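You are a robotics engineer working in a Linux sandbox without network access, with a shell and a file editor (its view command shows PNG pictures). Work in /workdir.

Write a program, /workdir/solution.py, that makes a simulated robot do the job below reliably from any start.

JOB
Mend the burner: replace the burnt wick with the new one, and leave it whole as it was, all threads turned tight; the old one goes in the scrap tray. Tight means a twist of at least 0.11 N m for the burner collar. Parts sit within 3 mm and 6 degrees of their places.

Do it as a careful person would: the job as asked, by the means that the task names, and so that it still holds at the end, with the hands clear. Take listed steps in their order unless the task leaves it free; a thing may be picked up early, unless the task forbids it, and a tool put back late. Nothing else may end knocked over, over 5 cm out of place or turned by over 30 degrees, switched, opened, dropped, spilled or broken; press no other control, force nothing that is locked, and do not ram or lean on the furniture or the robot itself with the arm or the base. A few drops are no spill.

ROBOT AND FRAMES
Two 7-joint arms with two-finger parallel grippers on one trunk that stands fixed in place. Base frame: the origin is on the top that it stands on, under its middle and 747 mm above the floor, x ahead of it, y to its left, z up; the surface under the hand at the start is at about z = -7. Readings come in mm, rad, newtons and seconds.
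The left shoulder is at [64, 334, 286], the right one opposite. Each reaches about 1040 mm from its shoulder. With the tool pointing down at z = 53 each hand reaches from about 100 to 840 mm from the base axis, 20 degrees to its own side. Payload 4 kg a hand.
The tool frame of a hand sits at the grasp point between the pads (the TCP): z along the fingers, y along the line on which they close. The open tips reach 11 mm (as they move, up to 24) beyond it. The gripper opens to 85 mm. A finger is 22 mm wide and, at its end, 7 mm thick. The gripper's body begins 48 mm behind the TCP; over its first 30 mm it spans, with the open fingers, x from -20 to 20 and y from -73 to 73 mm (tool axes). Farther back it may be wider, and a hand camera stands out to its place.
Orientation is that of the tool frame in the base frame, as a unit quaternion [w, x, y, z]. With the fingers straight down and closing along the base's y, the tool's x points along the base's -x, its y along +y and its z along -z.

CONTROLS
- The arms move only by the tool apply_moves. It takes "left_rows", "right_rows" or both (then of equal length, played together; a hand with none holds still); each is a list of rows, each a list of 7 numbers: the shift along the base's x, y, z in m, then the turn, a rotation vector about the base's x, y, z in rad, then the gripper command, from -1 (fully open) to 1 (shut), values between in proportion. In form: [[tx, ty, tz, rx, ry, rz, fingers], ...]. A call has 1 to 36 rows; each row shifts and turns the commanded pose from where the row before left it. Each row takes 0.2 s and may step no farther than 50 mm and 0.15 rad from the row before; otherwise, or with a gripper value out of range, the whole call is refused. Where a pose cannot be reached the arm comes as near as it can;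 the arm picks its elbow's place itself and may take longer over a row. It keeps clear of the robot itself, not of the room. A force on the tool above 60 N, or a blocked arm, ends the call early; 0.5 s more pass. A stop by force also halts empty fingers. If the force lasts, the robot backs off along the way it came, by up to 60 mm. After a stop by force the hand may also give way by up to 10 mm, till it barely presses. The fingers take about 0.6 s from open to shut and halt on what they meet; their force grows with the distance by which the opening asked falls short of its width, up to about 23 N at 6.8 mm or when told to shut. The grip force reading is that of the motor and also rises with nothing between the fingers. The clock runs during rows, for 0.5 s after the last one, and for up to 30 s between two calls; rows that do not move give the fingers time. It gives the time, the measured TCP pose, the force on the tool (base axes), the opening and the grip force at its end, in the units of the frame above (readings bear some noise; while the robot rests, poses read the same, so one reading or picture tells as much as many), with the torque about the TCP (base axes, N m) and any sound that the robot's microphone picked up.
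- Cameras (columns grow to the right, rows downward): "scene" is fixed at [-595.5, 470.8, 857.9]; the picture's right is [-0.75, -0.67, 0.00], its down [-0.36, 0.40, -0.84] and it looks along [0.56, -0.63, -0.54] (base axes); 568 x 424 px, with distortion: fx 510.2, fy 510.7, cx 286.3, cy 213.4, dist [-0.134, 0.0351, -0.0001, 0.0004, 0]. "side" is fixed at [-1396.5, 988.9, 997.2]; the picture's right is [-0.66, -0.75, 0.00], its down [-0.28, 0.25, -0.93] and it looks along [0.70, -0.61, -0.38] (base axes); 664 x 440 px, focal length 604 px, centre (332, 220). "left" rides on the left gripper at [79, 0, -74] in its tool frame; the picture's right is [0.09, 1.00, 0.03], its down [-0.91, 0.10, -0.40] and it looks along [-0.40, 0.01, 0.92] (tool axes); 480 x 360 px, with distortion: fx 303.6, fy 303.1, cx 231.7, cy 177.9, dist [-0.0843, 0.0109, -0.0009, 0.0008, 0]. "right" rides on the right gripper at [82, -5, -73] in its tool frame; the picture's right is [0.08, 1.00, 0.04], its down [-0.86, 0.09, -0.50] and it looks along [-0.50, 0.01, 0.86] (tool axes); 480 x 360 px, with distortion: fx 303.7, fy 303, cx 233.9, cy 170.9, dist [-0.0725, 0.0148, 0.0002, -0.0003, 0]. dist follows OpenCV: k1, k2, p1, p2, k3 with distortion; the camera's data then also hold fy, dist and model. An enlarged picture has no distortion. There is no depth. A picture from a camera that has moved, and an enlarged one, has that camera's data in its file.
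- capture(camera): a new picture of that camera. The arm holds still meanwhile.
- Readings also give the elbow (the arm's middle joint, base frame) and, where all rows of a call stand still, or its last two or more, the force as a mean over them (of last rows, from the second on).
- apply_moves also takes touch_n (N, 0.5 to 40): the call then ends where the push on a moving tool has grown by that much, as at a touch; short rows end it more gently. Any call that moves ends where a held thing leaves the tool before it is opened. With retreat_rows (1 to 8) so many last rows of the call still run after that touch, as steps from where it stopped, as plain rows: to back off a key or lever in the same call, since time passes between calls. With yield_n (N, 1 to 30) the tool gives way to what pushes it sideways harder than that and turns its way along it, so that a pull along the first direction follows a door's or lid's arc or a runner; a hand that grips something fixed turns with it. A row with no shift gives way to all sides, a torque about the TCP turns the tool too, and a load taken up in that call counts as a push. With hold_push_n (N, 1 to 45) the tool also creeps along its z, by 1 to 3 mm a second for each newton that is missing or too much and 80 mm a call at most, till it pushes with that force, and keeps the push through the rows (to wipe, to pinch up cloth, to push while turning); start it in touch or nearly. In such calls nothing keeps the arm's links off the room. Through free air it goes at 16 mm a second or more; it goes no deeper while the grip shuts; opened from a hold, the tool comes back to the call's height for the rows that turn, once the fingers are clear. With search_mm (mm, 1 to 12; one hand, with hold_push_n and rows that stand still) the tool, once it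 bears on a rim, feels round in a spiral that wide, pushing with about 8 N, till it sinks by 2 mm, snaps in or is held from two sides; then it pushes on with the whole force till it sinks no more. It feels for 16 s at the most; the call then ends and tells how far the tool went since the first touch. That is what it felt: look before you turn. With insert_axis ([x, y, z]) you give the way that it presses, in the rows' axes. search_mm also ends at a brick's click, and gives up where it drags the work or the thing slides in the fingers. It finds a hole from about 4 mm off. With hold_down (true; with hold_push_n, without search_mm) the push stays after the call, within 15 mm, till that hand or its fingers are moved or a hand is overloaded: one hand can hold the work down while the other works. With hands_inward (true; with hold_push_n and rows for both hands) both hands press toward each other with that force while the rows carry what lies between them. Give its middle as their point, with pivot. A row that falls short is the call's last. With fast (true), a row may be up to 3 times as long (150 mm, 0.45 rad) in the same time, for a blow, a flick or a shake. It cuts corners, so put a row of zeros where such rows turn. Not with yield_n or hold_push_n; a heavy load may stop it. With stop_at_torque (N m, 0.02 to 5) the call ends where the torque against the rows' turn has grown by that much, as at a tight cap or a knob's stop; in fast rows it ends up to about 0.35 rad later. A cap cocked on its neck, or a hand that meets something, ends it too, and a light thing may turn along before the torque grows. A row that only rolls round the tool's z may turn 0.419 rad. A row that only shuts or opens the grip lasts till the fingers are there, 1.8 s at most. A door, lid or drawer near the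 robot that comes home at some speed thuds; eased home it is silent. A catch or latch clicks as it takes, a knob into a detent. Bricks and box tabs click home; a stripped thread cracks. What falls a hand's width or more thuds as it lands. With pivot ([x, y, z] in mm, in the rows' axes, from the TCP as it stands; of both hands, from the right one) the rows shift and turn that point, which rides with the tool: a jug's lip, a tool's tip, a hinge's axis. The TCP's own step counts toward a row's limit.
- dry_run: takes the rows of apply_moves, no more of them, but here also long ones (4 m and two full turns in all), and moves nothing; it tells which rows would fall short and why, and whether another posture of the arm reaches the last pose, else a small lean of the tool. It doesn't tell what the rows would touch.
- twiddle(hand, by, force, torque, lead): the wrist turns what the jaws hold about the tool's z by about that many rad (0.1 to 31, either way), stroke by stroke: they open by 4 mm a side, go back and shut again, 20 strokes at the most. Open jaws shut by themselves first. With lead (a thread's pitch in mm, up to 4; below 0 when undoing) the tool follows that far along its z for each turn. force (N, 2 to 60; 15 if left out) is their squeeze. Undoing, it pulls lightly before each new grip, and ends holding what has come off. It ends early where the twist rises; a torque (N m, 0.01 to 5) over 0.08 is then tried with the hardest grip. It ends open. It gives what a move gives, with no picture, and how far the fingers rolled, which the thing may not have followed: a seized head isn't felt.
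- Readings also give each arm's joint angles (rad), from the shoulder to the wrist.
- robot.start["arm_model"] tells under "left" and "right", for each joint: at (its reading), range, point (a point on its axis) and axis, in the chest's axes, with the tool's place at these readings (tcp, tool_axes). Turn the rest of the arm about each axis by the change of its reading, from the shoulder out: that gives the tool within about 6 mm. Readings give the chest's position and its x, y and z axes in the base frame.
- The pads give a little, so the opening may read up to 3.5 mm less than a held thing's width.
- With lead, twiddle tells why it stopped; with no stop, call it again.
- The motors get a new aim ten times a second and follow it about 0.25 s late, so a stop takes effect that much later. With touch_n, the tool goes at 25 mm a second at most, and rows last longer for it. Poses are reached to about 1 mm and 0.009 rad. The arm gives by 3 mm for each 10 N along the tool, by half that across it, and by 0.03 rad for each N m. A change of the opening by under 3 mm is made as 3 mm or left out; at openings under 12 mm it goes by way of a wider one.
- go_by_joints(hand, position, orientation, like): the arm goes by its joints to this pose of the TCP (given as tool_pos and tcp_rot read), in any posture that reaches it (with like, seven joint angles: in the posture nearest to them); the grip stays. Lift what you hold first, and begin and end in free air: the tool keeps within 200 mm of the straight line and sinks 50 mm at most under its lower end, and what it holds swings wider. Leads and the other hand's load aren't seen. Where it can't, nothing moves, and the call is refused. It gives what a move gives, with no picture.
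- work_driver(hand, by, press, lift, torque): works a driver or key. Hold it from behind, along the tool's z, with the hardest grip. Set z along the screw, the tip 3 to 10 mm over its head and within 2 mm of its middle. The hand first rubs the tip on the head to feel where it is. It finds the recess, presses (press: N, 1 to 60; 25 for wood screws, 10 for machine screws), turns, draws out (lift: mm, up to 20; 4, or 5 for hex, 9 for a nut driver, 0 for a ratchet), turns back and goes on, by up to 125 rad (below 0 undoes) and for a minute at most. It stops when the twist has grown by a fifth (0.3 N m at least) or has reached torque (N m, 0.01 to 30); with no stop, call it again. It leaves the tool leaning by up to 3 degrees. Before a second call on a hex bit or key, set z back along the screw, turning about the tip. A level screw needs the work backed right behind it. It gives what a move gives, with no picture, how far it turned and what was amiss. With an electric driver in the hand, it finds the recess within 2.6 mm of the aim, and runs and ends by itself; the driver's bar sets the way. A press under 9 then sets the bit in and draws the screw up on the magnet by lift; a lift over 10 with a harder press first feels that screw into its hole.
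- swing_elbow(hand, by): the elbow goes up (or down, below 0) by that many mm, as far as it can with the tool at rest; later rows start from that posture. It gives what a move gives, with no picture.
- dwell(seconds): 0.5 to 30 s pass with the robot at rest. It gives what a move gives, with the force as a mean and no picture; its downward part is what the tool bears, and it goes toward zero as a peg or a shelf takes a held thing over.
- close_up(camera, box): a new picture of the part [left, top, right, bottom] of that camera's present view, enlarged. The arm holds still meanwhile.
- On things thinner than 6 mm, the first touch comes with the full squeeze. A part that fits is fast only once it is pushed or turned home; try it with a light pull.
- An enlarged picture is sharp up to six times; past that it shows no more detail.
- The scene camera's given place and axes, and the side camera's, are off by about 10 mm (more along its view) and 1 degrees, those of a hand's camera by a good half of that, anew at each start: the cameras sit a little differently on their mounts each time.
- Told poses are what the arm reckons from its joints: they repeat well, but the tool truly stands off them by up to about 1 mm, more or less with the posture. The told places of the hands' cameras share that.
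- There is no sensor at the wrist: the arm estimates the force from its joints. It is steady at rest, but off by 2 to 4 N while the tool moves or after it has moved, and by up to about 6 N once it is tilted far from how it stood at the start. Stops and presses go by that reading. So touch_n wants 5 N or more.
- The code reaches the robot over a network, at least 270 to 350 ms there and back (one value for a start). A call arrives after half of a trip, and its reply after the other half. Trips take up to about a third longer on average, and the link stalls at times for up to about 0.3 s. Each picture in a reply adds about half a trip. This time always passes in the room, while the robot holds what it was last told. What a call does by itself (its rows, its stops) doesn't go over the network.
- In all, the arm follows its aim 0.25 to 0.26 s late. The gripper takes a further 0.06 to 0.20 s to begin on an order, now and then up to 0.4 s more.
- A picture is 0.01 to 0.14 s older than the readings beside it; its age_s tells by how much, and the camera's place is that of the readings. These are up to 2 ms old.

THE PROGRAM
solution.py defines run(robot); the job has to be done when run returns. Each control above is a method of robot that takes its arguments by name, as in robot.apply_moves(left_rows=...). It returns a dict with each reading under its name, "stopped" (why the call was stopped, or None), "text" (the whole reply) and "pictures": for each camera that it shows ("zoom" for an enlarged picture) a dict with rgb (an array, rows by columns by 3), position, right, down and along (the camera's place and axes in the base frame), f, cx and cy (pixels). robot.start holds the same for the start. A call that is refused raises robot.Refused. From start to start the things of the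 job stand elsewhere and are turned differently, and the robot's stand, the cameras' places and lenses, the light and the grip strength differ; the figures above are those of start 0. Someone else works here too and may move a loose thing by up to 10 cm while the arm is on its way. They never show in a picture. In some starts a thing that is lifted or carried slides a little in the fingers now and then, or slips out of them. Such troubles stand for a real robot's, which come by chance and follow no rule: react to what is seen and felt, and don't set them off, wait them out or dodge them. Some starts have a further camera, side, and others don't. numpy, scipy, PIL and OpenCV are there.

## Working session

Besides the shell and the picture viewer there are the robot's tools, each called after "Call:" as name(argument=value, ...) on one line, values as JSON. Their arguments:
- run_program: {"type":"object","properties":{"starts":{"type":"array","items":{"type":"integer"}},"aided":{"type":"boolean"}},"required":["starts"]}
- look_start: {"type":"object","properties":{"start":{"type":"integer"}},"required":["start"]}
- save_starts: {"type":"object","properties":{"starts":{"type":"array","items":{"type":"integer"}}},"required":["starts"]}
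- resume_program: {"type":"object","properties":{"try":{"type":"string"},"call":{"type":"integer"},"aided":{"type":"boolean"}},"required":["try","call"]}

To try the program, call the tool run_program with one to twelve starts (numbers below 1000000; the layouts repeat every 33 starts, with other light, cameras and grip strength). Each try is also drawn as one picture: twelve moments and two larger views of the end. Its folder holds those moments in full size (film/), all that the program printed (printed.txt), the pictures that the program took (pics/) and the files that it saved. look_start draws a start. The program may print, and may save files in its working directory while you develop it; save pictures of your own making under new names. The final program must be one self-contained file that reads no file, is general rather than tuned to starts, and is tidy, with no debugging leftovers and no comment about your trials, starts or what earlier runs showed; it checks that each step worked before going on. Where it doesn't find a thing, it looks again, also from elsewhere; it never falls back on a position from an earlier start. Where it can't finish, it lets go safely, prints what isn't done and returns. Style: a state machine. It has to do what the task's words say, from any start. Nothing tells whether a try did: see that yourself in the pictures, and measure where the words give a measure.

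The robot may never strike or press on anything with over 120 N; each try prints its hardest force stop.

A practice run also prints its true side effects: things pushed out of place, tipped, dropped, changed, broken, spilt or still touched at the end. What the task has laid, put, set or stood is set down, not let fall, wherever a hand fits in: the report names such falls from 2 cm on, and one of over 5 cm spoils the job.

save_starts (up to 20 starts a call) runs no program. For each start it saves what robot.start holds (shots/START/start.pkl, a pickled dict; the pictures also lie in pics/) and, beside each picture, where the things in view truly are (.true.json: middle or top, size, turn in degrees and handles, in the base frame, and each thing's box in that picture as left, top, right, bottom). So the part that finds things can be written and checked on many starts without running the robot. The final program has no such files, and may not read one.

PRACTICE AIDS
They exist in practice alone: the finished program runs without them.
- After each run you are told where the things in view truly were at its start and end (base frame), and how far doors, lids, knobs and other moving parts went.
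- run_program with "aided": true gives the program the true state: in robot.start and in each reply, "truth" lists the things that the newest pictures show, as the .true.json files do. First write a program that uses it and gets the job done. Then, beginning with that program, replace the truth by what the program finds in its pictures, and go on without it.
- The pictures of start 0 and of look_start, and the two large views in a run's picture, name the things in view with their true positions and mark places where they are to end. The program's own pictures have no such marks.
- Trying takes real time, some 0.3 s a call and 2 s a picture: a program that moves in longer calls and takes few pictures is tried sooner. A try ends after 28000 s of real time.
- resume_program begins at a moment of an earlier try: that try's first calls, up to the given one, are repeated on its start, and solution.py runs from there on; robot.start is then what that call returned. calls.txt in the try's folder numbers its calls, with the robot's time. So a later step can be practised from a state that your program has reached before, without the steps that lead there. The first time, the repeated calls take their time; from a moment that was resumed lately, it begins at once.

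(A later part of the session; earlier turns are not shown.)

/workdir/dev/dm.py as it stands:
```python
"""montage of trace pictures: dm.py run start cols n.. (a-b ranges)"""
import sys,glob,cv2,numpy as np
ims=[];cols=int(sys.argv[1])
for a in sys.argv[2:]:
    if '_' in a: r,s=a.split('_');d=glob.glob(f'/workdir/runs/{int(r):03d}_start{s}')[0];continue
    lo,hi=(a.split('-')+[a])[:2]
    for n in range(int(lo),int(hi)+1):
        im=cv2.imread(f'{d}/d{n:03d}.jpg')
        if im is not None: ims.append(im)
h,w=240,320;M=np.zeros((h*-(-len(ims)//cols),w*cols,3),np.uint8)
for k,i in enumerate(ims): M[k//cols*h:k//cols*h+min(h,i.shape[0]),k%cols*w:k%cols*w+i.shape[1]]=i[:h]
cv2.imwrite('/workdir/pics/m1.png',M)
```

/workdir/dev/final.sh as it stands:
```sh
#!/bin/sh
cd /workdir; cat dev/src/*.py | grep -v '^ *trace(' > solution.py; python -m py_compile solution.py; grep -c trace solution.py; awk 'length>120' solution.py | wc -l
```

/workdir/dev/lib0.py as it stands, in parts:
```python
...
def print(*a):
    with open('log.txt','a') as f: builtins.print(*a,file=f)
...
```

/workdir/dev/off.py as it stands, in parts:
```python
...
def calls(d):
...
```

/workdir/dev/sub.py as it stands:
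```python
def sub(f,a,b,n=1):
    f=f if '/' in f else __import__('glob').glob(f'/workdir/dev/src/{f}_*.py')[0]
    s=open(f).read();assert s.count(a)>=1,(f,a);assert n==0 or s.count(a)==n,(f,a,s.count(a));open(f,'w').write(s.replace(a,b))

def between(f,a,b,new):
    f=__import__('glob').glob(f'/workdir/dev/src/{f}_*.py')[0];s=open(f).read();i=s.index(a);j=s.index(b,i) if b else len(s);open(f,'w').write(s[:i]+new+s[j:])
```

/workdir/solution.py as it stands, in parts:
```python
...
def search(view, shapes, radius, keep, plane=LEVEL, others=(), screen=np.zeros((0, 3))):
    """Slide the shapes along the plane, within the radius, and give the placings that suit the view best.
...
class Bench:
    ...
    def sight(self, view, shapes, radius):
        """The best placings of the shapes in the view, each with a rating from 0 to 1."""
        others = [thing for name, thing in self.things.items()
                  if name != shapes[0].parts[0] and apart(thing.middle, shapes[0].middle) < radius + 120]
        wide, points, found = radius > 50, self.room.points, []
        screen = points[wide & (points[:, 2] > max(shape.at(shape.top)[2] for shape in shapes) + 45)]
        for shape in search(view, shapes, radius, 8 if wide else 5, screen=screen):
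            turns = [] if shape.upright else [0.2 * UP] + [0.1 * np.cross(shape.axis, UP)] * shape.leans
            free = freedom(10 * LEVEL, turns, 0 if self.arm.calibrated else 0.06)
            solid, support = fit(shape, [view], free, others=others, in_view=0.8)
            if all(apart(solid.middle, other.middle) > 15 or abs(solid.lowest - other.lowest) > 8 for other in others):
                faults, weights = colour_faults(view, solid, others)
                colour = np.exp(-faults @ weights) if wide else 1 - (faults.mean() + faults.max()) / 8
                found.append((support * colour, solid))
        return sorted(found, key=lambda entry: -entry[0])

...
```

```bash
cd /workdir && grep -n "DROP\|SETBACK" runs/052_start23/log.txt | cut -c1-150; sed -n 20,45p runs/052_start17/log.txt | cut -c1-170
```

```text
80:#313  DROP collar [ 24.8 -31.1 126.4]
81:#316  SETBACK take_collar_off dev drop
93:#373  DROP old wick [-0.4  0.6 85.1]
94:#376  SETBACK scrap_old_wick dev drop
121:#474  DROP collar [ 15.2 -23.2 111.7]
122:#477  SETBACK put_collar_on dev drop
131:#516  SETBACK put_collar_on the collar is not where it was
139:#549  SETBACK put_collar_on the collar is not where it was
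147:#584  SETBACK put_collar_on the collar is not where it was
#64  see jar 5 [ 97. -29.  58.] 0.45 err [-1.6  7.  -2.3] tilt 0/0 d17
#67  see jar 5 [ 97. -37.  58.] 0.48 err [-2.3 -1.1 -2. ] tilt 0/0 d18
#70  see jar 5 [ 97. -39.  58.] 0.48 err [-2.5 -3.1 -2.3] tilt 0/0 d19
#70  cal [-0.57 -0.41 14.29 13.2  -9.83 -4.5 ] S 1.033 rms 0.34 err [ 0.1 -0.6  0.4] tilt 0/0
#86  see new wick 1 [ 327. -302.    6.] 0.56 err [-0.2 -1.3  0.8] tilt 82/82 d20
#118 STATE choose_arm left t 258.4 cpu 82
#118  arms [(np.float64(5.2), 'left'), (np.float64(6.0), 'right')]
#118 STATE lay_new_wick_ready left t 258.4 cpu 83
#127  see new wick 1 [ 327. -302.    6.] 0.47 err [ 0.1 -0.6  0.8] tilt 82/82 d21
#130  see new wick 1 [ 328. -302.    6.] 0.51 err [ 0.6 -0.7  0.8] tilt 82/82 d22
#133  felt [ 0.8 -0.1 -3.7] [-0.6 -0.7  1.7]
#135  grip new wick -0.4
#136  DROP new wick [ 228.5 -265.4   87.8]
#139  SETBACK lay_new_wick_ready dev drop
#152  see jar 5 [ 99. -36.  58.] 0.68 err [ 0.3 -0.1  0.4] tilt 0/0 d23
#161  see new wick 1 [ 401. -126.    6.] 0.15 err [-64.3 881.2 740.8] tilt 82/82 d24
#162  see new wick 1 [ 443. -310.    6.] 0.12 err [-22.2 696.8 740.8] tilt 82/82 d25
#163  see new wick 1 [ 445. -270.    6.] 0.13 err [-19.9 736.5 740.8] tilt 82/82 d26
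#164  see new wick 1 [ 336. -322.    6.] 0.06 err [-129.5  685.   740.8] tilt 82/82 d27
#172  see new wick 1 [ 390. -107.    6.] 0.16 err [-75.  899.7 740.8] tilt 82/82 d28
#173  see new wick 1 [  -1. -286.    6.] 0.15 err [-466.3  720.6  740.8] tilt 82/82 d29
#174  see new wick 1 [ 438. -257.    6.] 0.14 err [-26.7 750.2 740.8] tilt 82/82 d30
#175  see new wick 1 [ 459. -305.    6.] 0.13 err [ -6.1 702.2 740.8] tilt 82/82 d31
#176  see new wick 1 [ 338. -323.    6.] 0.07 err [-127.   684.4  740.8] tilt 82/82 d32
#184  see new wick 1 [ 453. -242.    6.] 0.15 err [-12.1 765.4 740.8] tilt 82/82 d33
#185  see new wick 1 [ 402. -131.    6.] 0.14 err [-63.1 875.6 740.8] tilt 82/82 d34
```

```bash
cd /workdir && python dev/dm.py 4 52_23 67 71 75 79 && cat dev/ratings.py
```

```text
import glob,re,sys,collections,numpy as np
G=collections.defaultdict(list)
for r in sys.argv[1:]:
 for f in sorted(glob.glob(f'/workdir/runs/{int(r):03d}_start*/log.txt')):
  cal=False
  for l in open(f):
    cal|=' cal ' in l
    m=re.search(r'#(\d+) +see (.+?) (\d) \[.*?\] (\d\.\d\d) err \[(.*?)\].* (d\d+)',l)
    if m:
        e=np.hypot(*np.array(m[5].split(),float)[:2]);G[m[2],cal,e<(5 if cal else 30)].append((float(m[4]),f.split('/')[-2].replace('start','')[1:]+m[6]+('' if e<5 else 'e%d'%e)))
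for k in sorted(G):
    v=sorted(G[k],reverse=not k[2]);print(*k,len(v),*['%.2f:%s'%x for x in v[:5]])
```

View /workdir/pics/m1.png

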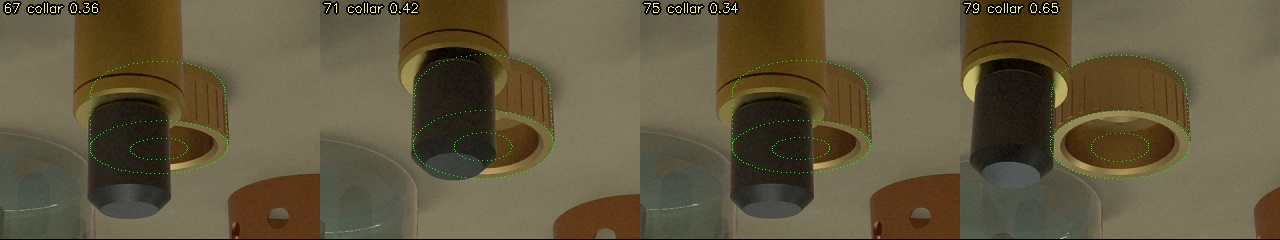

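```bash
cd /workdir && sed -n '/^def fit(/,/^def search/p' dev/src/f_solid.py | head -90; python dev/ratings.py 44 45 51 52 | cut -c1-200
```

```text
def fit(solid, views, free, reaches=(3, 2, 1.2, 0.8, 0.6), others=(), in_view=0.3):
    """Bring the solid onto its edges in the views, and give the share of its outline that they bear out.

    That share counts for less if less of the outline is in view than expected.
    """
    x = np.zeros(len(free))
    for reach in reaches:
        matches = [match_edges(view, solid.changed(x @ free), reach, others) for view in views]
        sure = np.concatenate([m.sure for m in matches])
        if len(sure) < 10:
            return solid, 0.0

        def errors(trial):
            moved = solid.changed(trial @ free)
            return np.concatenate([misses(view, moved, m) for view, m in zip(views, matches)])

        x = settle(errors, x, 2 * sure)
    count = max(len(sure), in_view * sum(m.sought for m in matches))
    return solid.changed(x @ free), sure @ np.exp(-(errors(x) / 0.7) ** 2) / count


def colour_faults(view, solid, others=()):
    """By how much, from 0 to 1, the view falls short of each of the solid's colours, and their weights."""
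    per_mm, faults = view.f / norm(solid.middle - view.pos), []
    for tint, weight, local in solid.skin(view):
        points = solid.place(local)
        points = points[view.sees(points, others)]
        if len(points):
            faults.append((1 - view.sample(view.tint(tint, per_mm), points).mean(), weight))
    return np.array(faults or [(0.5, 0.6)]).T


def search(view, shapes, radius, keep, plane=LEVEL, others=(), screen=np.zeros((0, 3))):
cap True False 350 0.48:45_14d261e202 0.47:45_14d265e202 0.47:45_14d263e205 0.46:45_14d236e203 0.44:45_14d37e205
cap True True 113 0.65:44_67d118 0.65:44_67d125 0.65:44_67d134 0.66:44_67d126 0.66:45_25d113
collar True False 387 0.90:51_14d62e96 0.87:51_14d51e95 0.64:51_5d244e774 0.61:51_5d257e1164 0.52:51_5d113e907
collar True True 211 0.34:52_23d75 0.36:52_23d67 0.42:52_23d71 0.61:44_64d101 0.61:52_12d70
guard True False 65 0.94:51_14d36e80 0.93:51_14d38e80 0.86:51_14d92e80 0.82:51_14d37e80 0.58:45_32d107e80
guard True True 293 0.41:45_0d139 0.43:45_0d130 0.43:45_0d135 0.44:45_0d119 0.44:45_0d132
jar False False 202 0.23:51_7d1e188 0.22:45_10d1e131 0.21:51_7d2e607 0.21:44_64d1e558 0.20:52_11d9e254
jar False True 486 0.08:44_102d3e23 0.18:52_16d1e6 0.28:45_2d17e9 0.30:52_23d1 0.31:51_9d9
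jar True False 73 0.76:52_0d29e6 0.76:52_0d26e6 0.76:45_0d29e6 0.76:45_0d26e6 0.73:45_0d28e6
jar True True 1742 0.24:51_22d72 0.27:52_6d60 0.30:52_6d86 0.31:45_3d45 0.32:52_16d62
new wick False False 221 0.37:44_102d6e876 0.35:45_0d5e1056 0.34:45_20d6e638 0.33:52_6d14e906 0.33:51_9d5e924
new wick False True 47 0.04:44_72d21e12 0.17:44_80d9 0.27:52_17d5e9 0.39:51_15d10 0.40:45_15d10
new wick True False 388 0.54:45_0d25e7 0.52:52_0d25e7 0.33:52_17d216e1618 0.32:52_17d75e1612 0.32:52_17d401e1623
new wick True True 249 0.29:44_82d17 0.29:52_16d25 0.31:51_6d102 0.34:51_19d21 0.34:51_6d33
old wick True False 4 0.72:51_14d55e322 0.16:45_10d47e147 0.10:45_10d48e149 0.07:45_10d49e83
old wick True True 119 0.12:51_8d76 0.34:51_6d86 0.35:51_6d83 0.35:51_6d87 0.35:51_6d89
```

```bash
cd /workdir/dev && grep -n "in_view=0.8" src/*.py; cat > /tmp/e2.py <<'EOF'
from sub import *
sub('g','''        for shape in search(view, shapes, radius, 8 if wide else 5, screen=screen):
''','''        in_view = 0.8 if radius > 10 or "jar" in shapes[0].parts else 0.5
        for shape in search(view, shapes, radius, 8 if wide else 5, screen=screen):
''')
sub('g','others=others, in_view=0.8)','others=others, in_view=in_view)')
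EOF
PYTHONPATH=. python /tmp/e2.py; cd .. && dev/final.sh && cp solution.py bak/final_v2.py && python -m pyflakes solution.py 2>&1 | head; wc -l solution.py; grep -n "in_view" solution.py
```

```text
src/g_bench.py:230:            solid, support = fit(shape, [view], free, others=others, in_view=0.8)
0
0
python3.13: No module named pyflakes
2193 solution.py
824:def fit(solid, views, free, reaches=(3, 2, 1.2, 0.8, 0.6), others=(), in_view=0.3):
841:    count = max(len(sure), in_view * sum(m.sought for m in matches))
1143:        in_view = 0.8 if radius > 10 or "jar" in shapes[0].parts else 0.5
1147:            solid, support = fit(shape, [view], free, others=others, in_view=in_view)
1649:        seen, support = fit(self.burner, [view], freedom(3 * LEVEL), others=[self.in_hand()], in_view=0.1)
```

Call:
run_program(starts=[112,113,114,115,116,117,118,119,120,121,122,123])

```text
start 112: the program ran to its end; ended at 1083 s after 497 calls; force stops 0; side effects: none; picture: runs/053_start112/film.png
truly, at the start (base frame, mm): 
truly, at the end (base frame, mm): burner jar middle [173.0, -149.0, 32.0], turned -146.0 degrees; new wick middle [173.0, -149.0, 52.0], turned -72.0 degrees; wind guard middle [173.0, -149.0, 72.0], turned -145.0 degrees; snuffer cap middle [173.0, -149.0, 95.0], turned -141.0 degrees; burner collar middle [173.0, -149.0, 65.0], turned 144.0 degrees; burnt wick middle [262.0, 55.0, 10.0], turned -90.0 degrees; scrap tray top [262.0, 42.0, 1.0], turned -83.0 degrees
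The burner is mended and the burnt wick lies in the scrap tray.

start 113: the program ran to its end; ended at 1290 s after 618 calls; force stops 0; side effects: none; picture: runs/053_start113/film.png
truly, at the start (base frame, mm): burner jar middle [153.0, -207.0, 27.0], turned -64.0 degrees; new wick middle [365.0, -298.0, 3.0], turned 4.0 degrees; wind guard middle [153.0, -207.0, 63.0], turned -64.0 degrees; snuffer cap middle [153.0, -207.0, 83.0], turned -64.0 degrees; burner collar middle [153.0, -207.0, 56.0], turned -64.0 degrees; burnt wick middle [153.0, -207.0, 45.0], turned -64.0 degrees; scrap tray top [272.0, 77.0, -1.0], turned -97.0 degrees; leaflet middle [497.0, 2.0, 130.0], turned -86.0 degrees; wick stand middle [249.0, -296.0, 14.0], turned -85.0 degrees; scrap tray middle [272.0, 77.0, 8.0], turned -97.0 degrees; rubber pad middle [378.0, 267.0, 11.0], turned -45.0 degrees
truly, at the end (base frame, mm): burner jar middle [154.0, -208.0, 27.0], turned -62.0 degrees; new wick middle [154.0, -208.0, 45.0], turned 58.0 degrees; wind guard middle [154.0, -208.0, 63.0], turned -64.0 degrees; snuffer cap middle [154.0, -208.0, 83.0], turned -64.0 degrees; burner collar middle [154.0, -208.0, 56.0], turned -169.0 degrees; burnt wick middle [278.0, 90.0, 7.0], turned -18.0 degrees; scrap tray top [272.0, 77.0, -1.0], turned -97.0 degrees
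The burner is mended and the burnt wick lies in the scrap tray.

start 114: the program ran to its end; ended at 2436 s after 1261 calls; force stops 0; side effects: none; picture: runs/053_start114/film.png
truly, at the start (base frame, mm): burner jar middle [91.0, -219.0, 25.0], turned -124.0 degrees; new wick middle [157.0, -275.0, 1.0], turned 60.0 degrees; wind guard middle [91.0, -219.0, 63.0], turned -124.0 degrees; snuffer cap middle [91.0, -219.0, 84.0], turned -124.0 degrees; burnt wick middle [91.0, -219.0, 44.0], turned -124.0 degrees; scrap tray top [229.0, -83.0, -4.0], turned -112.0 degrees; leaflet middle [432.0, -215.0, 129.0], turned -88.0 degrees; rubber pad middle [409.0, 90.0, 7.0], turned -93.0 degrees; thumb nut middle [422.0, 176.0, 16.0], turned -104.0 degrees; mould carton middle [644.0, 125.0, 29.0], turned -109.0 degrees; scrap tray middle [229.0, -83.0, 5.0], turned -112.0 degrees; thumb nut middle [434.0, 223.0, 16.0], turned -104.0 degrees
truly, at the end (base frame, mm): burner jar middle [93.0, -221.0, 25.0], turned -124.0 degrees; new wick middle [93.0, -221.0, 44.0], turned -68.0 degrees; wind guard middle [93.0, -221.0, 63.0], turned -124.0 degrees; snuffer cap middle [94.0, -222.0, 84.0], turned -127.0 degrees; burner collar middle [93.0, -221.0, 56.0], turned -119.0 degrees; burnt wick middle [220.0, -97.0, 5.0], turned 137.0 degrees; scrap tray top [229.0, -83.0, -4.0], turned -112.0 degrees
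Not done: put guard on, and all that follows (it found no way there; nothing moved).

start 115: the program ran to its end; ended at 1413 s after 711 calls; force stops 0; side effects: none; picture: runs/053_start115/film.png
truly, at the start (base frame, mm): burner jar middle [110.0, -51.0, 23.0], turned 2.0 degrees; new wick middle [119.0, -153.0, -1.0], turned -36.0 degrees; wind guard middle [110.0, -51.0, 60.0], turned 2.0 degrees; snuffer cap middle [110.0, -51.0, 80.0], turned 2.0 degrees; burnt wick middle [110.0, -51.0, 41.0], turned 2.0 degrees; scrap tray top [213.0, 150.0, -5.0], turned -86.0 degrees; leaflet middle [410.0, -110.0, 128.0], turned -97.0 degrees; wick stand middle [192.0, -246.0, 10.0], turned -90.0 degrees
truly, at the end (base frame, mm): burner jar middle [110.0, -52.0, 23.0], turned 5.0 degrees; new wick middle [110.0, -52.0, 41.0], turned -105.0 degrees; wind guard middle [110.0, -52.0, 60.0], turned 34.0 degrees; snuffer cap middle [110.0, -52.0, 80.0], turned 4.0 degrees; burner collar middle [110.0, -52.0, 53.0], turned -34.0 degrees; burnt wick middle [213.0, 163.0, 3.0], turned 168.0 degrees; scrap tray top [213.0, 150.0, -5.0], turned -86.0 degrees
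The burner is mended and the burnt wick lies in the scrap tray.

start 116: the program ran to its end; ended at 1654 s after 866 calls; force stops 0; side effects: none; picture: runs/053_start116/film.png
truly, at the start (base frame, mm): burner jar middle [99.0, -36.0, 32.0], turned -73.0 degrees; new wick middle [327.0, -301.0, 5.0], turned 7.0 degrees; wind guard middle [99.0, -36.0, 74.0], turned -73.0 degrees; snuffer cap middle [99.0, -36.0, 97.0], turned -73.0 degrees; burner collar middle [99.0, -36.0, 66.0], turned -73.0 degrees; burnt wick middle [99.0, -36.0, 53.0], turned -73.0 degrees; scrap tray top [238.0, -50.0, 0.0], turned 96.0 degrees; leaflet middle [493.0, -113.0, 134.0], turned -73.0 degrees; wick stand middle [177.0, -248.0, 18.0], turned -131.0 degrees; scrap tray middle [238.0, -50.0, 8.0], turned 96.0 degrees
truly, at the end (base frame, mm): burner jar middle [98.0, -37.0, 32.0], turned -71.0 degrees; new wick middle [99.0, -37.0, 53.0], turned -100.0 degrees; wind guard middle [98.0, -37.0, 74.0], turned -73.0 degrees; snuffer cap middle [98.0, -37.0, 97.0], turned -70.0 degrees; burner collar middle [98.0, -37.0, 66.0], turned -77.0 degrees; burnt wick middle [236.0, -37.0, 9.0], turned 12.0 degrees; scrap tray top [238.0, -50.0, 0.0], turned 96.0 degrees
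The burner is mended and the burnt wick lies in the scrap tray.

start 117: the program ran to its end; ended at 1264 s after 575 calls; force stops 0; side effects: none; picture: runs/053_start117/film.png
truly, at the start (base frame, mm): burner jar middle [202.0, -236.0, 30.0], turned -87.0 degrees; new wick middle [11.0, -178.0, 5.0], turned -158.0 degrees; wind guard middle [202.0, -236.0, 68.0], turned -87.0 degrees; snuffer cap middle [202.0, -236.0, 89.0], turned -87.0 degrees; scrap tray top [185.0, -119.0, 1.0], turned 90.0 degrees; leaflet middle [456.0, -114.0, 129.0], turned -98.0 degrees; wick stand middle [185.0, -456.0, 16.0], turned -44.0 degrees; scrap tray middle [185.0, -119.0, 9.0], turned 90.0 degrees
truly, at the end (base frame, mm): burner jar middle [203.0, -237.0, 30.0], turned -85.0 degrees; new wick middle [203.0, -237.0, 49.0], turned -33.0 degrees; wind guard middle [203.0, -237.0, 68.0], turned -87.0 degrees; snuffer cap middle [202.0, -237.0, 89.0], turned -87.0 degrees; burner collar middle [203.0, -237.0, 61.0], turned 29.0 degrees; burnt wick middle [180.0, -135.0, 9.0], turned 161.0 degrees; scrap tray top [185.0, -119.0, 1.0], turned 90.0 degrees
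The burner is mended and the burnt wick lies in the scrap tray.

start 118: the program ran to its end; ended at 1054 s after 493 calls; force stops 0; side effects: none; picture: runs/053_start118/film.png
truly, at the start (base frame, mm): burner jar middle [259.0, -170.0, 25.0], turned -100.0 degrees; new wick middle [93.0, -237.0, -1.0], turned -60.0 degrees; wind guard middle [259.0, -170.0, 64.0], turned -100.0 degrees; snuffer cap middle [259.0, -170.0, 86.0], turned -100.0 degrees; scrap tray top [217.0, -1.0, -6.0], turned -178.0 degrees; leaflet middle [520.0, -71.0, 113.0], turned -78.0 degrees; scrap tray middle [217.0, -1.0, 3.0], turned -178.0 degrees; wick stand middle [182.0, -311.0, 11.0], turned -52.0 degrees
truly, at the end (base frame, mm): burner jar middle [259.0, -171.0, 25.0], turned -98.0 degrees; new wick middle [260.0, -171.0, 44.0], turned -26.0 degrees; wind guard middle [259.0, -171.0, 64.0], turned -100.0 degrees; snuffer cap middle [260.0, -171.0, 86.0], turned -100.0 degrees; burner collar middle [259.0, -171.0, 57.0], turned -93.0 degrees; burnt wick middle [202.0, -1.0, 3.0], turned 86.0 degrees; scrap tray top [217.0, -1.0, -6.0], turned -178.0 degrees
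The burner is mended and the burnt wick lies in the scrap tray.

start 119: the program ran to its end; ended at 1019 s after 471 calls; force stops 0; side effects: none; picture: runs/053_start119/film.png
truly, at the start (base frame, mm): burner jar middle [281.0, -193.0, 29.0], turned -67.0 degrees; new wick middle [194.0, -63.0, 2.0], turned -76.0 degrees; wind guard middle [281.0, -193.0, 69.0], turned -67.0 degrees; snuffer cap middle [281.0, -193.0, 92.0], turned -67.0 degrees; burner collar middle [281.0, -193.0, 62.0], turned -67.0 degrees; burnt wick middle [281.0, -193.0, 49.0], turned -67.0 degrees; scrap tray top [276.0, 76.0, -2.0], turned -104.0 degrees; leaflet middle [488.0, -113.0, 121.0], turned -74.0 degrees; scrap tray middle [276.0, 76.0, 7.0], turned -104.0 degrees; wick stand middle [197.0, -374.0, 14.0], turned -98.0 degrees
truly, at the end (base frame, mm): burner jar middle [280.0, -193.0, 29.0], turned -67.0 degrees; new wick middle [280.0, -193.0, 49.0], turned -44.0 degrees; wind guard middle [280.0, -194.0, 69.0], turned -67.0 degrees; snuffer cap middle [279.0, -194.0, 92.0], turned -67.0 degrees; burner collar middle [280.0, -193.0, 62.0], turned -24.0 degrees; burnt wick middle [279.0, 89.0, 7.0], turned -16.0 degrees; scrap tray top [276.0, 76.0, -2.0], turned -104.0 degrees
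The burner is mended and the burnt wick lies in the scrap tray.

start 120: the program ran to its end; ended at 1589 s after 778 calls; force stops 0; side effects: none; picture: runs/053_start120/film.png
truly, at the start (base frame, mm): burner jar middle [177.0, 200.0, 31.0], turned 56.0 degrees; new wick middle [171.0, 69.0, 8.0], turned -170.0 degrees; wind guard middle [177.0, 200.0, 68.0], turned 56.0 degrees; snuffer cap middle [177.0, 200.0, 88.0], turned 56.0 degrees; scrap tray top [107.0, -126.0, 4.0], turned 115.0 degrees; scrap tray middle [107.0, -126.0, 12.0], turned 115.0 degrees
truly, at the end (base frame, mm): burner jar middle [176.0, 200.0, 31.0], turned 56.0 degrees; new wick middle [177.0, 200.0, 50.0], turned 51.0 degrees; wind guard middle [177.0, 200.0, 68.0], turned 63.0 degrees; snuffer cap middle [177.0, 200.0, 88.0], turned -135.0 degrees; burner collar middle [176.0, 200.0, 61.0], turned -52.0 degrees; burnt wick middle [102.0, -137.0, 12.0], turned 150.0 degrees; scrap tray top [107.0, -126.0, 4.0], turned 115.0 degrees
The burner is mended and the burnt wick lies in the scrap tray.

start 121: the program ran to its end; ended at 1049 s after 470 calls; force stops 0; side effects: none; picture: runs/053_start121/film.png
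truly, at the start (base frame, mm): burner jar middle [112.0, -105.0, 26.0], turned -35.0 degrees; new wick middle [209.0, -264.0, 2.0], turned 83.0 degrees; wind guard middle [112.0, -105.0, 63.0], turned -35.0 degrees; snuffer cap middle [112.0, -105.0, 83.0], turned -35.0 degrees; scrap tray top [253.0, -23.0, -2.0], turned -91.0 degrees; leaflet middle [477.0, -155.0, 123.0], turned -85.0 degrees; mould carton middle [613.0, 127.0, 32.0], turned -139.0 degrees; rubber pad middle [394.0, 161.0, 10.0], turned -97.0 degrees; wooden block middle [394.0, 161.0, 0.0], turned -97.0 degrees; thumb nut middle [458.0, 244.0, 19.0], turned -70.0 degrees; scrap tray middle [253.0, -23.0, 6.0], turned -91.0 degrees; wick stand middle [109.0, -487.0, 13.0], turned -50.0 degrees; thumb nut middle [440.0, 292.0, 19.0], turned -70.0 degrees
truly, at the end (base frame, mm): burner jar middle [112.0, -104.0, 26.0], turned -34.0 degrees; new wick middle [112.0, -104.0, 44.0], turned -82.0 degrees; wind guard middle [112.0, -104.0, 63.0], turned -33.0 degrees; snuffer cap middle [112.0, -104.0, 83.0], turned -45.0 degrees; burner collar middle [112.0, -104.0, 56.0], turned -83.0 degrees; burnt wick middle [251.0, -9.0, 6.0], turned 13.0 degrees; scrap tray top [253.0, -23.0, -2.0], turned -91.0 degrees
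The burner is mended and the burnt wick lies in the scrap tray.

start 122: the program ran to its end; ended at 1292 s after 638 calls; force stops 0; side effects: none; picture: runs/053_start122/film.png
truly, at the start (base frame, mm): burner jar middle [123.0, -51.0, 30.0], turned -79.0 degrees; new wick middle [287.0, -69.0, 5.0], turned 59.0 degrees; wind guard middle [123.0, -51.0, 67.0], turned -79.0 degrees; snuffer cap middle [123.0, -51.0, 88.0], turned -79.0 degrees; burner collar middle [123.0, -51.0, 60.0], turned -79.0 degrees; scrap tray top [260.0, 103.0, 1.0], turned -84.0 degrees; leaflet middle [533.0, -44.0, 125.0], turned -67.0 degrees; wick stand middle [311.0, -299.0, 16.0], turned -119.0 degrees; scrap tray middle [260.0, 103.0, 9.0], turned -84.0 degrees; rubber pad middle [347.0, 344.0, 13.0], turned -81.0 degrees; wooden block middle [347.0, 344.0, 3.0], turned -81.0 degrees
truly, at the end (base frame, mm): burner jar middle [122.0, -52.0, 30.0], turned -78.0 degrees; new wick middle [122.0, -52.0, 48.0], turned -96.0 degrees; wind guard middle [122.0, -52.0, 67.0], turned -33.0 degrees; snuffer cap middle [122.0, -52.0, 88.0], turned -78.0 degrees; burner collar middle [122.0, -52.0, 60.0], turned 139.0 degrees; burnt wick middle [261.0, 115.0, 9.0], turned 4.0 degrees; scrap tray top [260.0, 103.0, 1.0], turned -84.0 degrees
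The burner is mended and the burnt wick lies in the scrap tray.

start 123: the program ran to its end; ended at 1108 s after 496 calls; force stops 0; side effects: none; picture: runs/053_start123/film.png
truly, at the start (base frame, mm): burner jar middle [202.0, -43.0, 27.0], turned -60.0 degrees; new wick middle [272.0, -155.0, 3.0], turned 1.0 degrees; wind guard middle [202.0, -43.0, 65.0], turned -60.0 degrees; snuffer cap middle [202.0, -43.0, 85.0], turned -60.0 degrees; burner collar middle [202.0, -43.0, 58.0], turned -60.0 degrees; burnt wick middle [202.0, -43.0, 46.0], turned -60.0 degrees; scrap tray top [241.0, 133.0, -2.0], turned -90.0 degrees; leaflet middle [452.0, 15.0, 131.0], turned -84.0 degrees; scrap tray middle [241.0, 133.0, 6.0], turned -90.0 degrees; wick stand middle [206.0, -215.0, 14.0], turned -49.0 degrees; rubber pad middle [340.0, 362.0, 10.0], turned -85.0 degrees
truly, at the end (base frame, mm): burner jar middle [202.0, -43.0, 27.0], turned -62.0 degrees; new wick middle [202.0, -43.0, 46.0], turned 100.0 degrees; wind guard middle [202.0, -43.0, 65.0], turned -60.0 degrees; snuffer cap middle [202.0, -43.0, 85.0], turned -60.0 degrees; burner collar middle [202.0, -43.0, 58.0], turned 142.0 degrees; burnt wick middle [242.0, 146.0, 7.0], turned 5.0 degrees; scrap tray top [241.0, 133.0, -2.0], turned -90.0 degrees
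The burner is mended and the burnt wick lies in the scrap tray.
```

```bash
cd /workdir; ls runs/053_start114 runs/053_start114/film; head -c 600 runs/053_start114/calls.txt; echo; for s in 112 113 114 115 116 117 118 119 120 121 122 123; do echo $s $(grep -c -i "refus\|no way" runs/053_start$s/calls.txt) $(grep -c "left the tool" runs/053_start$s/calls.txt); done; grep -n -i "refus\|no way\|left the tool" runs/053_start114/calls.txt | cut -c1-200 | head -20
```

```text
runs/053_start114:
calls.txt
film
film.png
pics
printed.txt
solution.py

runs/053_start114/film:
00_0s.png
01_56s.png
02_127s.png
03_213s.png
04_347s.png
05_536s.png
06_821s.png
07_1012s.png
08_1249s.png
09_1542s.png
10_1998s.png
11_2436s.png
1 1.2 s apply_moves
2 2.7 s apply_moves
3 7.3 s go_by_joints
4 9.9 s go_by_joints
5 13.4 s go_by_joints
6 16.1 s go_by_joints
7 19.1 s go_by_joints
8 22.4 s go_by_joints
9 25.7 s go_by_joints
10 26.8 s apply_moves
11 27.2 s capture
12 28.6 s apply_moves
13 29.0 s capture
14 30.4 s apply_moves
15 30.8 s capture
16 33.1 s close_up
17 34.4 s close_up
18 35.6 s close_up
19 36.9 s close_up
20 50.4 s close_up
21 51.5 s close_up
22 52.5 s close_up
23 53.6 s close_up
24 56.5 s go_by_joints
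25 57.6 s apply_moves
26 58.0 s capture
27 59.4 s apply_moves
28 59.8 s capture
29 61.2 s apply_moves
30 61.6 s c
112 0 0
113 0 0
114 0 0
115 0 0
116 0 0
117 0 0
118 0 0
119 0 0
120 0 0
121 0 0
122 0 0
123 0 0
```

View /workdir/runs/053_start114/film.png

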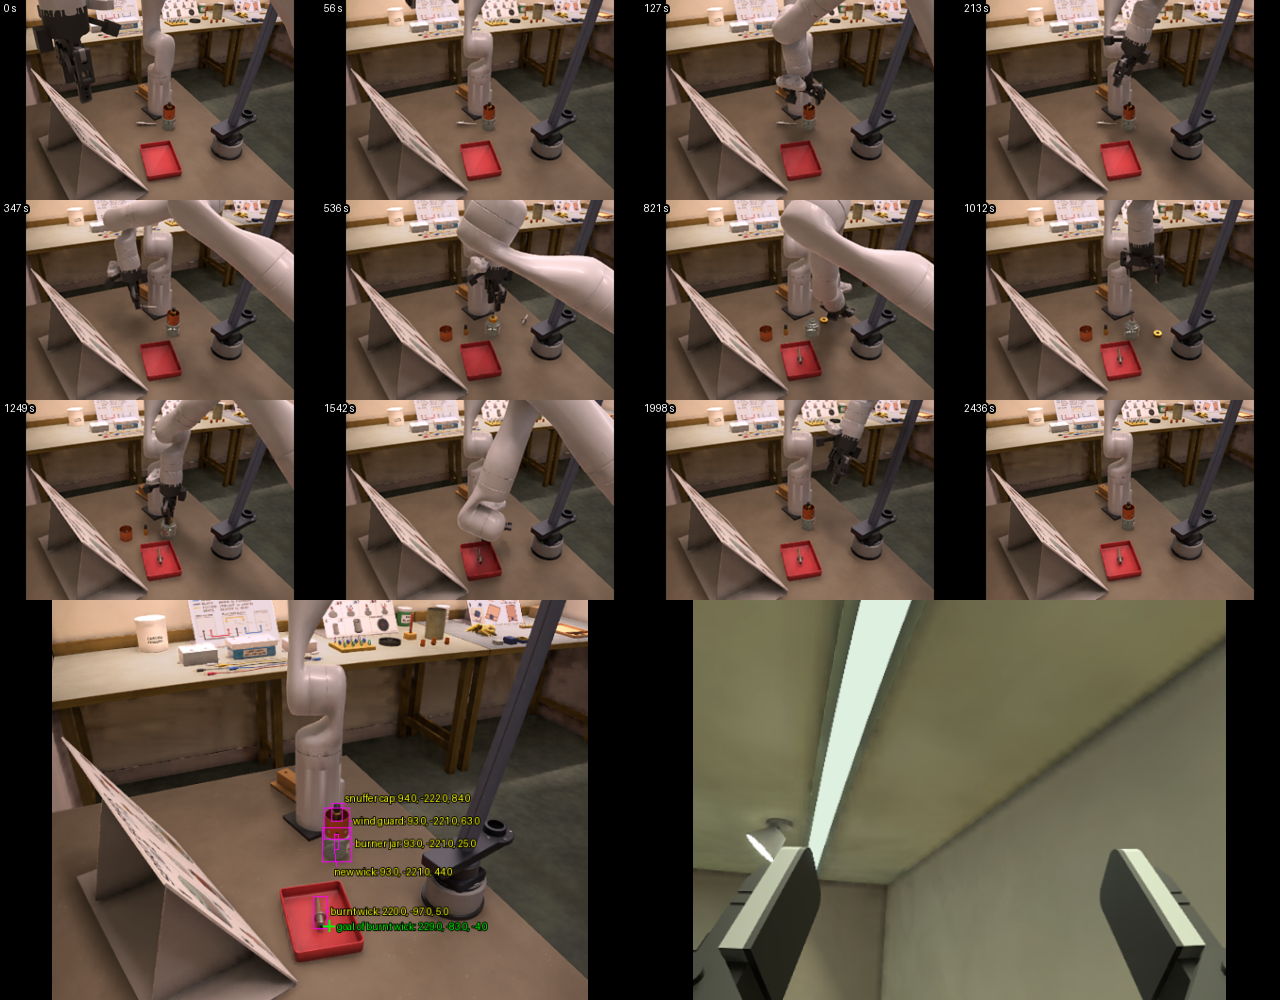

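```bash
cd /workdir && python - <<'EOF'
import glob,os,cv2,numpy as np
d='runs/053_start114'
L=[l.split() for l in open(d+'/calls.txt')]
pics=sorted((f for f in glob.glob(d+'/pics/*.png') if not os.path.basename(f).startswith('000_')),key=lambda f:int(os.path.basename(f).split('_')[0]))
P=[l for l in L if l[3] in('capture','close_up')]
print(len(P),len(pics))
code={'apply_moves':'m','go_by_joints':'j','capture':'c','close_up':'Z','dwell':'d'}
s=''
for l in L:
    if float(l[1])>1500:
        if int(l[0])%50==0: s+='\n%s %s '%(l[0],l[1])
        s+=code.get(l[3],'?')+('!' if len(l)>4 else '')
print(s)
Z=[(l,f) for l,f in zip(P,pics) if l[3]=='close_up' and float(l[1])>1600]
print(len(Z))
ims=[]
for l,f in Z[:48]:
    im=cv2.resize(cv2.imread(f),(200,150),interpolation=cv2.INTER_AREA);im=(255*(im/255)**.75).astype('uint8');cv2.putText(im,l[0]+' '+l[1],(2,12),0,.42,(0,255,255),1);ims.append(im)
while len(ims)%8: ims.append(ims[0]*0)
cv2.imwrite('pics/m1.png',np.vstack([np.hstack(ims[i:i+8]) for i in range(0,len(ims),8)]))
EOF
```

```text
408 408
mZmmmmmmZZmjjjjjjjZmmmmmmmmmmmZjjmcmc
750 1573.9 mcjmcmcmcZjmcmcmcZjZjjjjjZjmcmcmcZZZZjjmcmcmcZjmcm
800 1651.6 cmcZZZZZjmcmcmcZjmcmcmcZjmcmcmcZZZZjmcmcmcZZZjjjjm
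850 1720.8 cmcmcZjjmcmcmcZZZZjmcmcmcZjjmcmcmcZjmcmcmcZjjjjmcm
900 1800.1 cmcZjjjZjjZjjjjjZmmjjjjjjmcmcmcZZjjjmcmcmcZjjmcmcm
950 1897.6 cZZZZZjjjmcmcmcZjjjjZjjmcmcmcZjjjjjmcmcmcZjjZjjjmc
1000 1996.1 mcmcZjjjjmcmcmcZZjjmcmcmcZjmcmcmcZZjjjmcmcmcZjmcmc
1050 2077.3 mcZZZZjmcmcmcZjjjjmcmcmcZZjjjZjjmcmcmcZjjmcmcmcZZj
1100 2163.7 jjjZjjjjjjmcmcmcZjjjjmcmcmcZjjjjZjjjmcmcmcZjjjmcmc
1150 2259.2 mcZZjjmcmcmcZjjjmcmcmcZjmcmcmcZjjmcmcmcZZZZjmcmcmc
1200 2334.8 ZZjjjmcmcmcZjmcmcmcZjjmcmcmcZjmcmcmcZZjmcmcmcZjjjj
1250 2423.8 jjjjj
86
```

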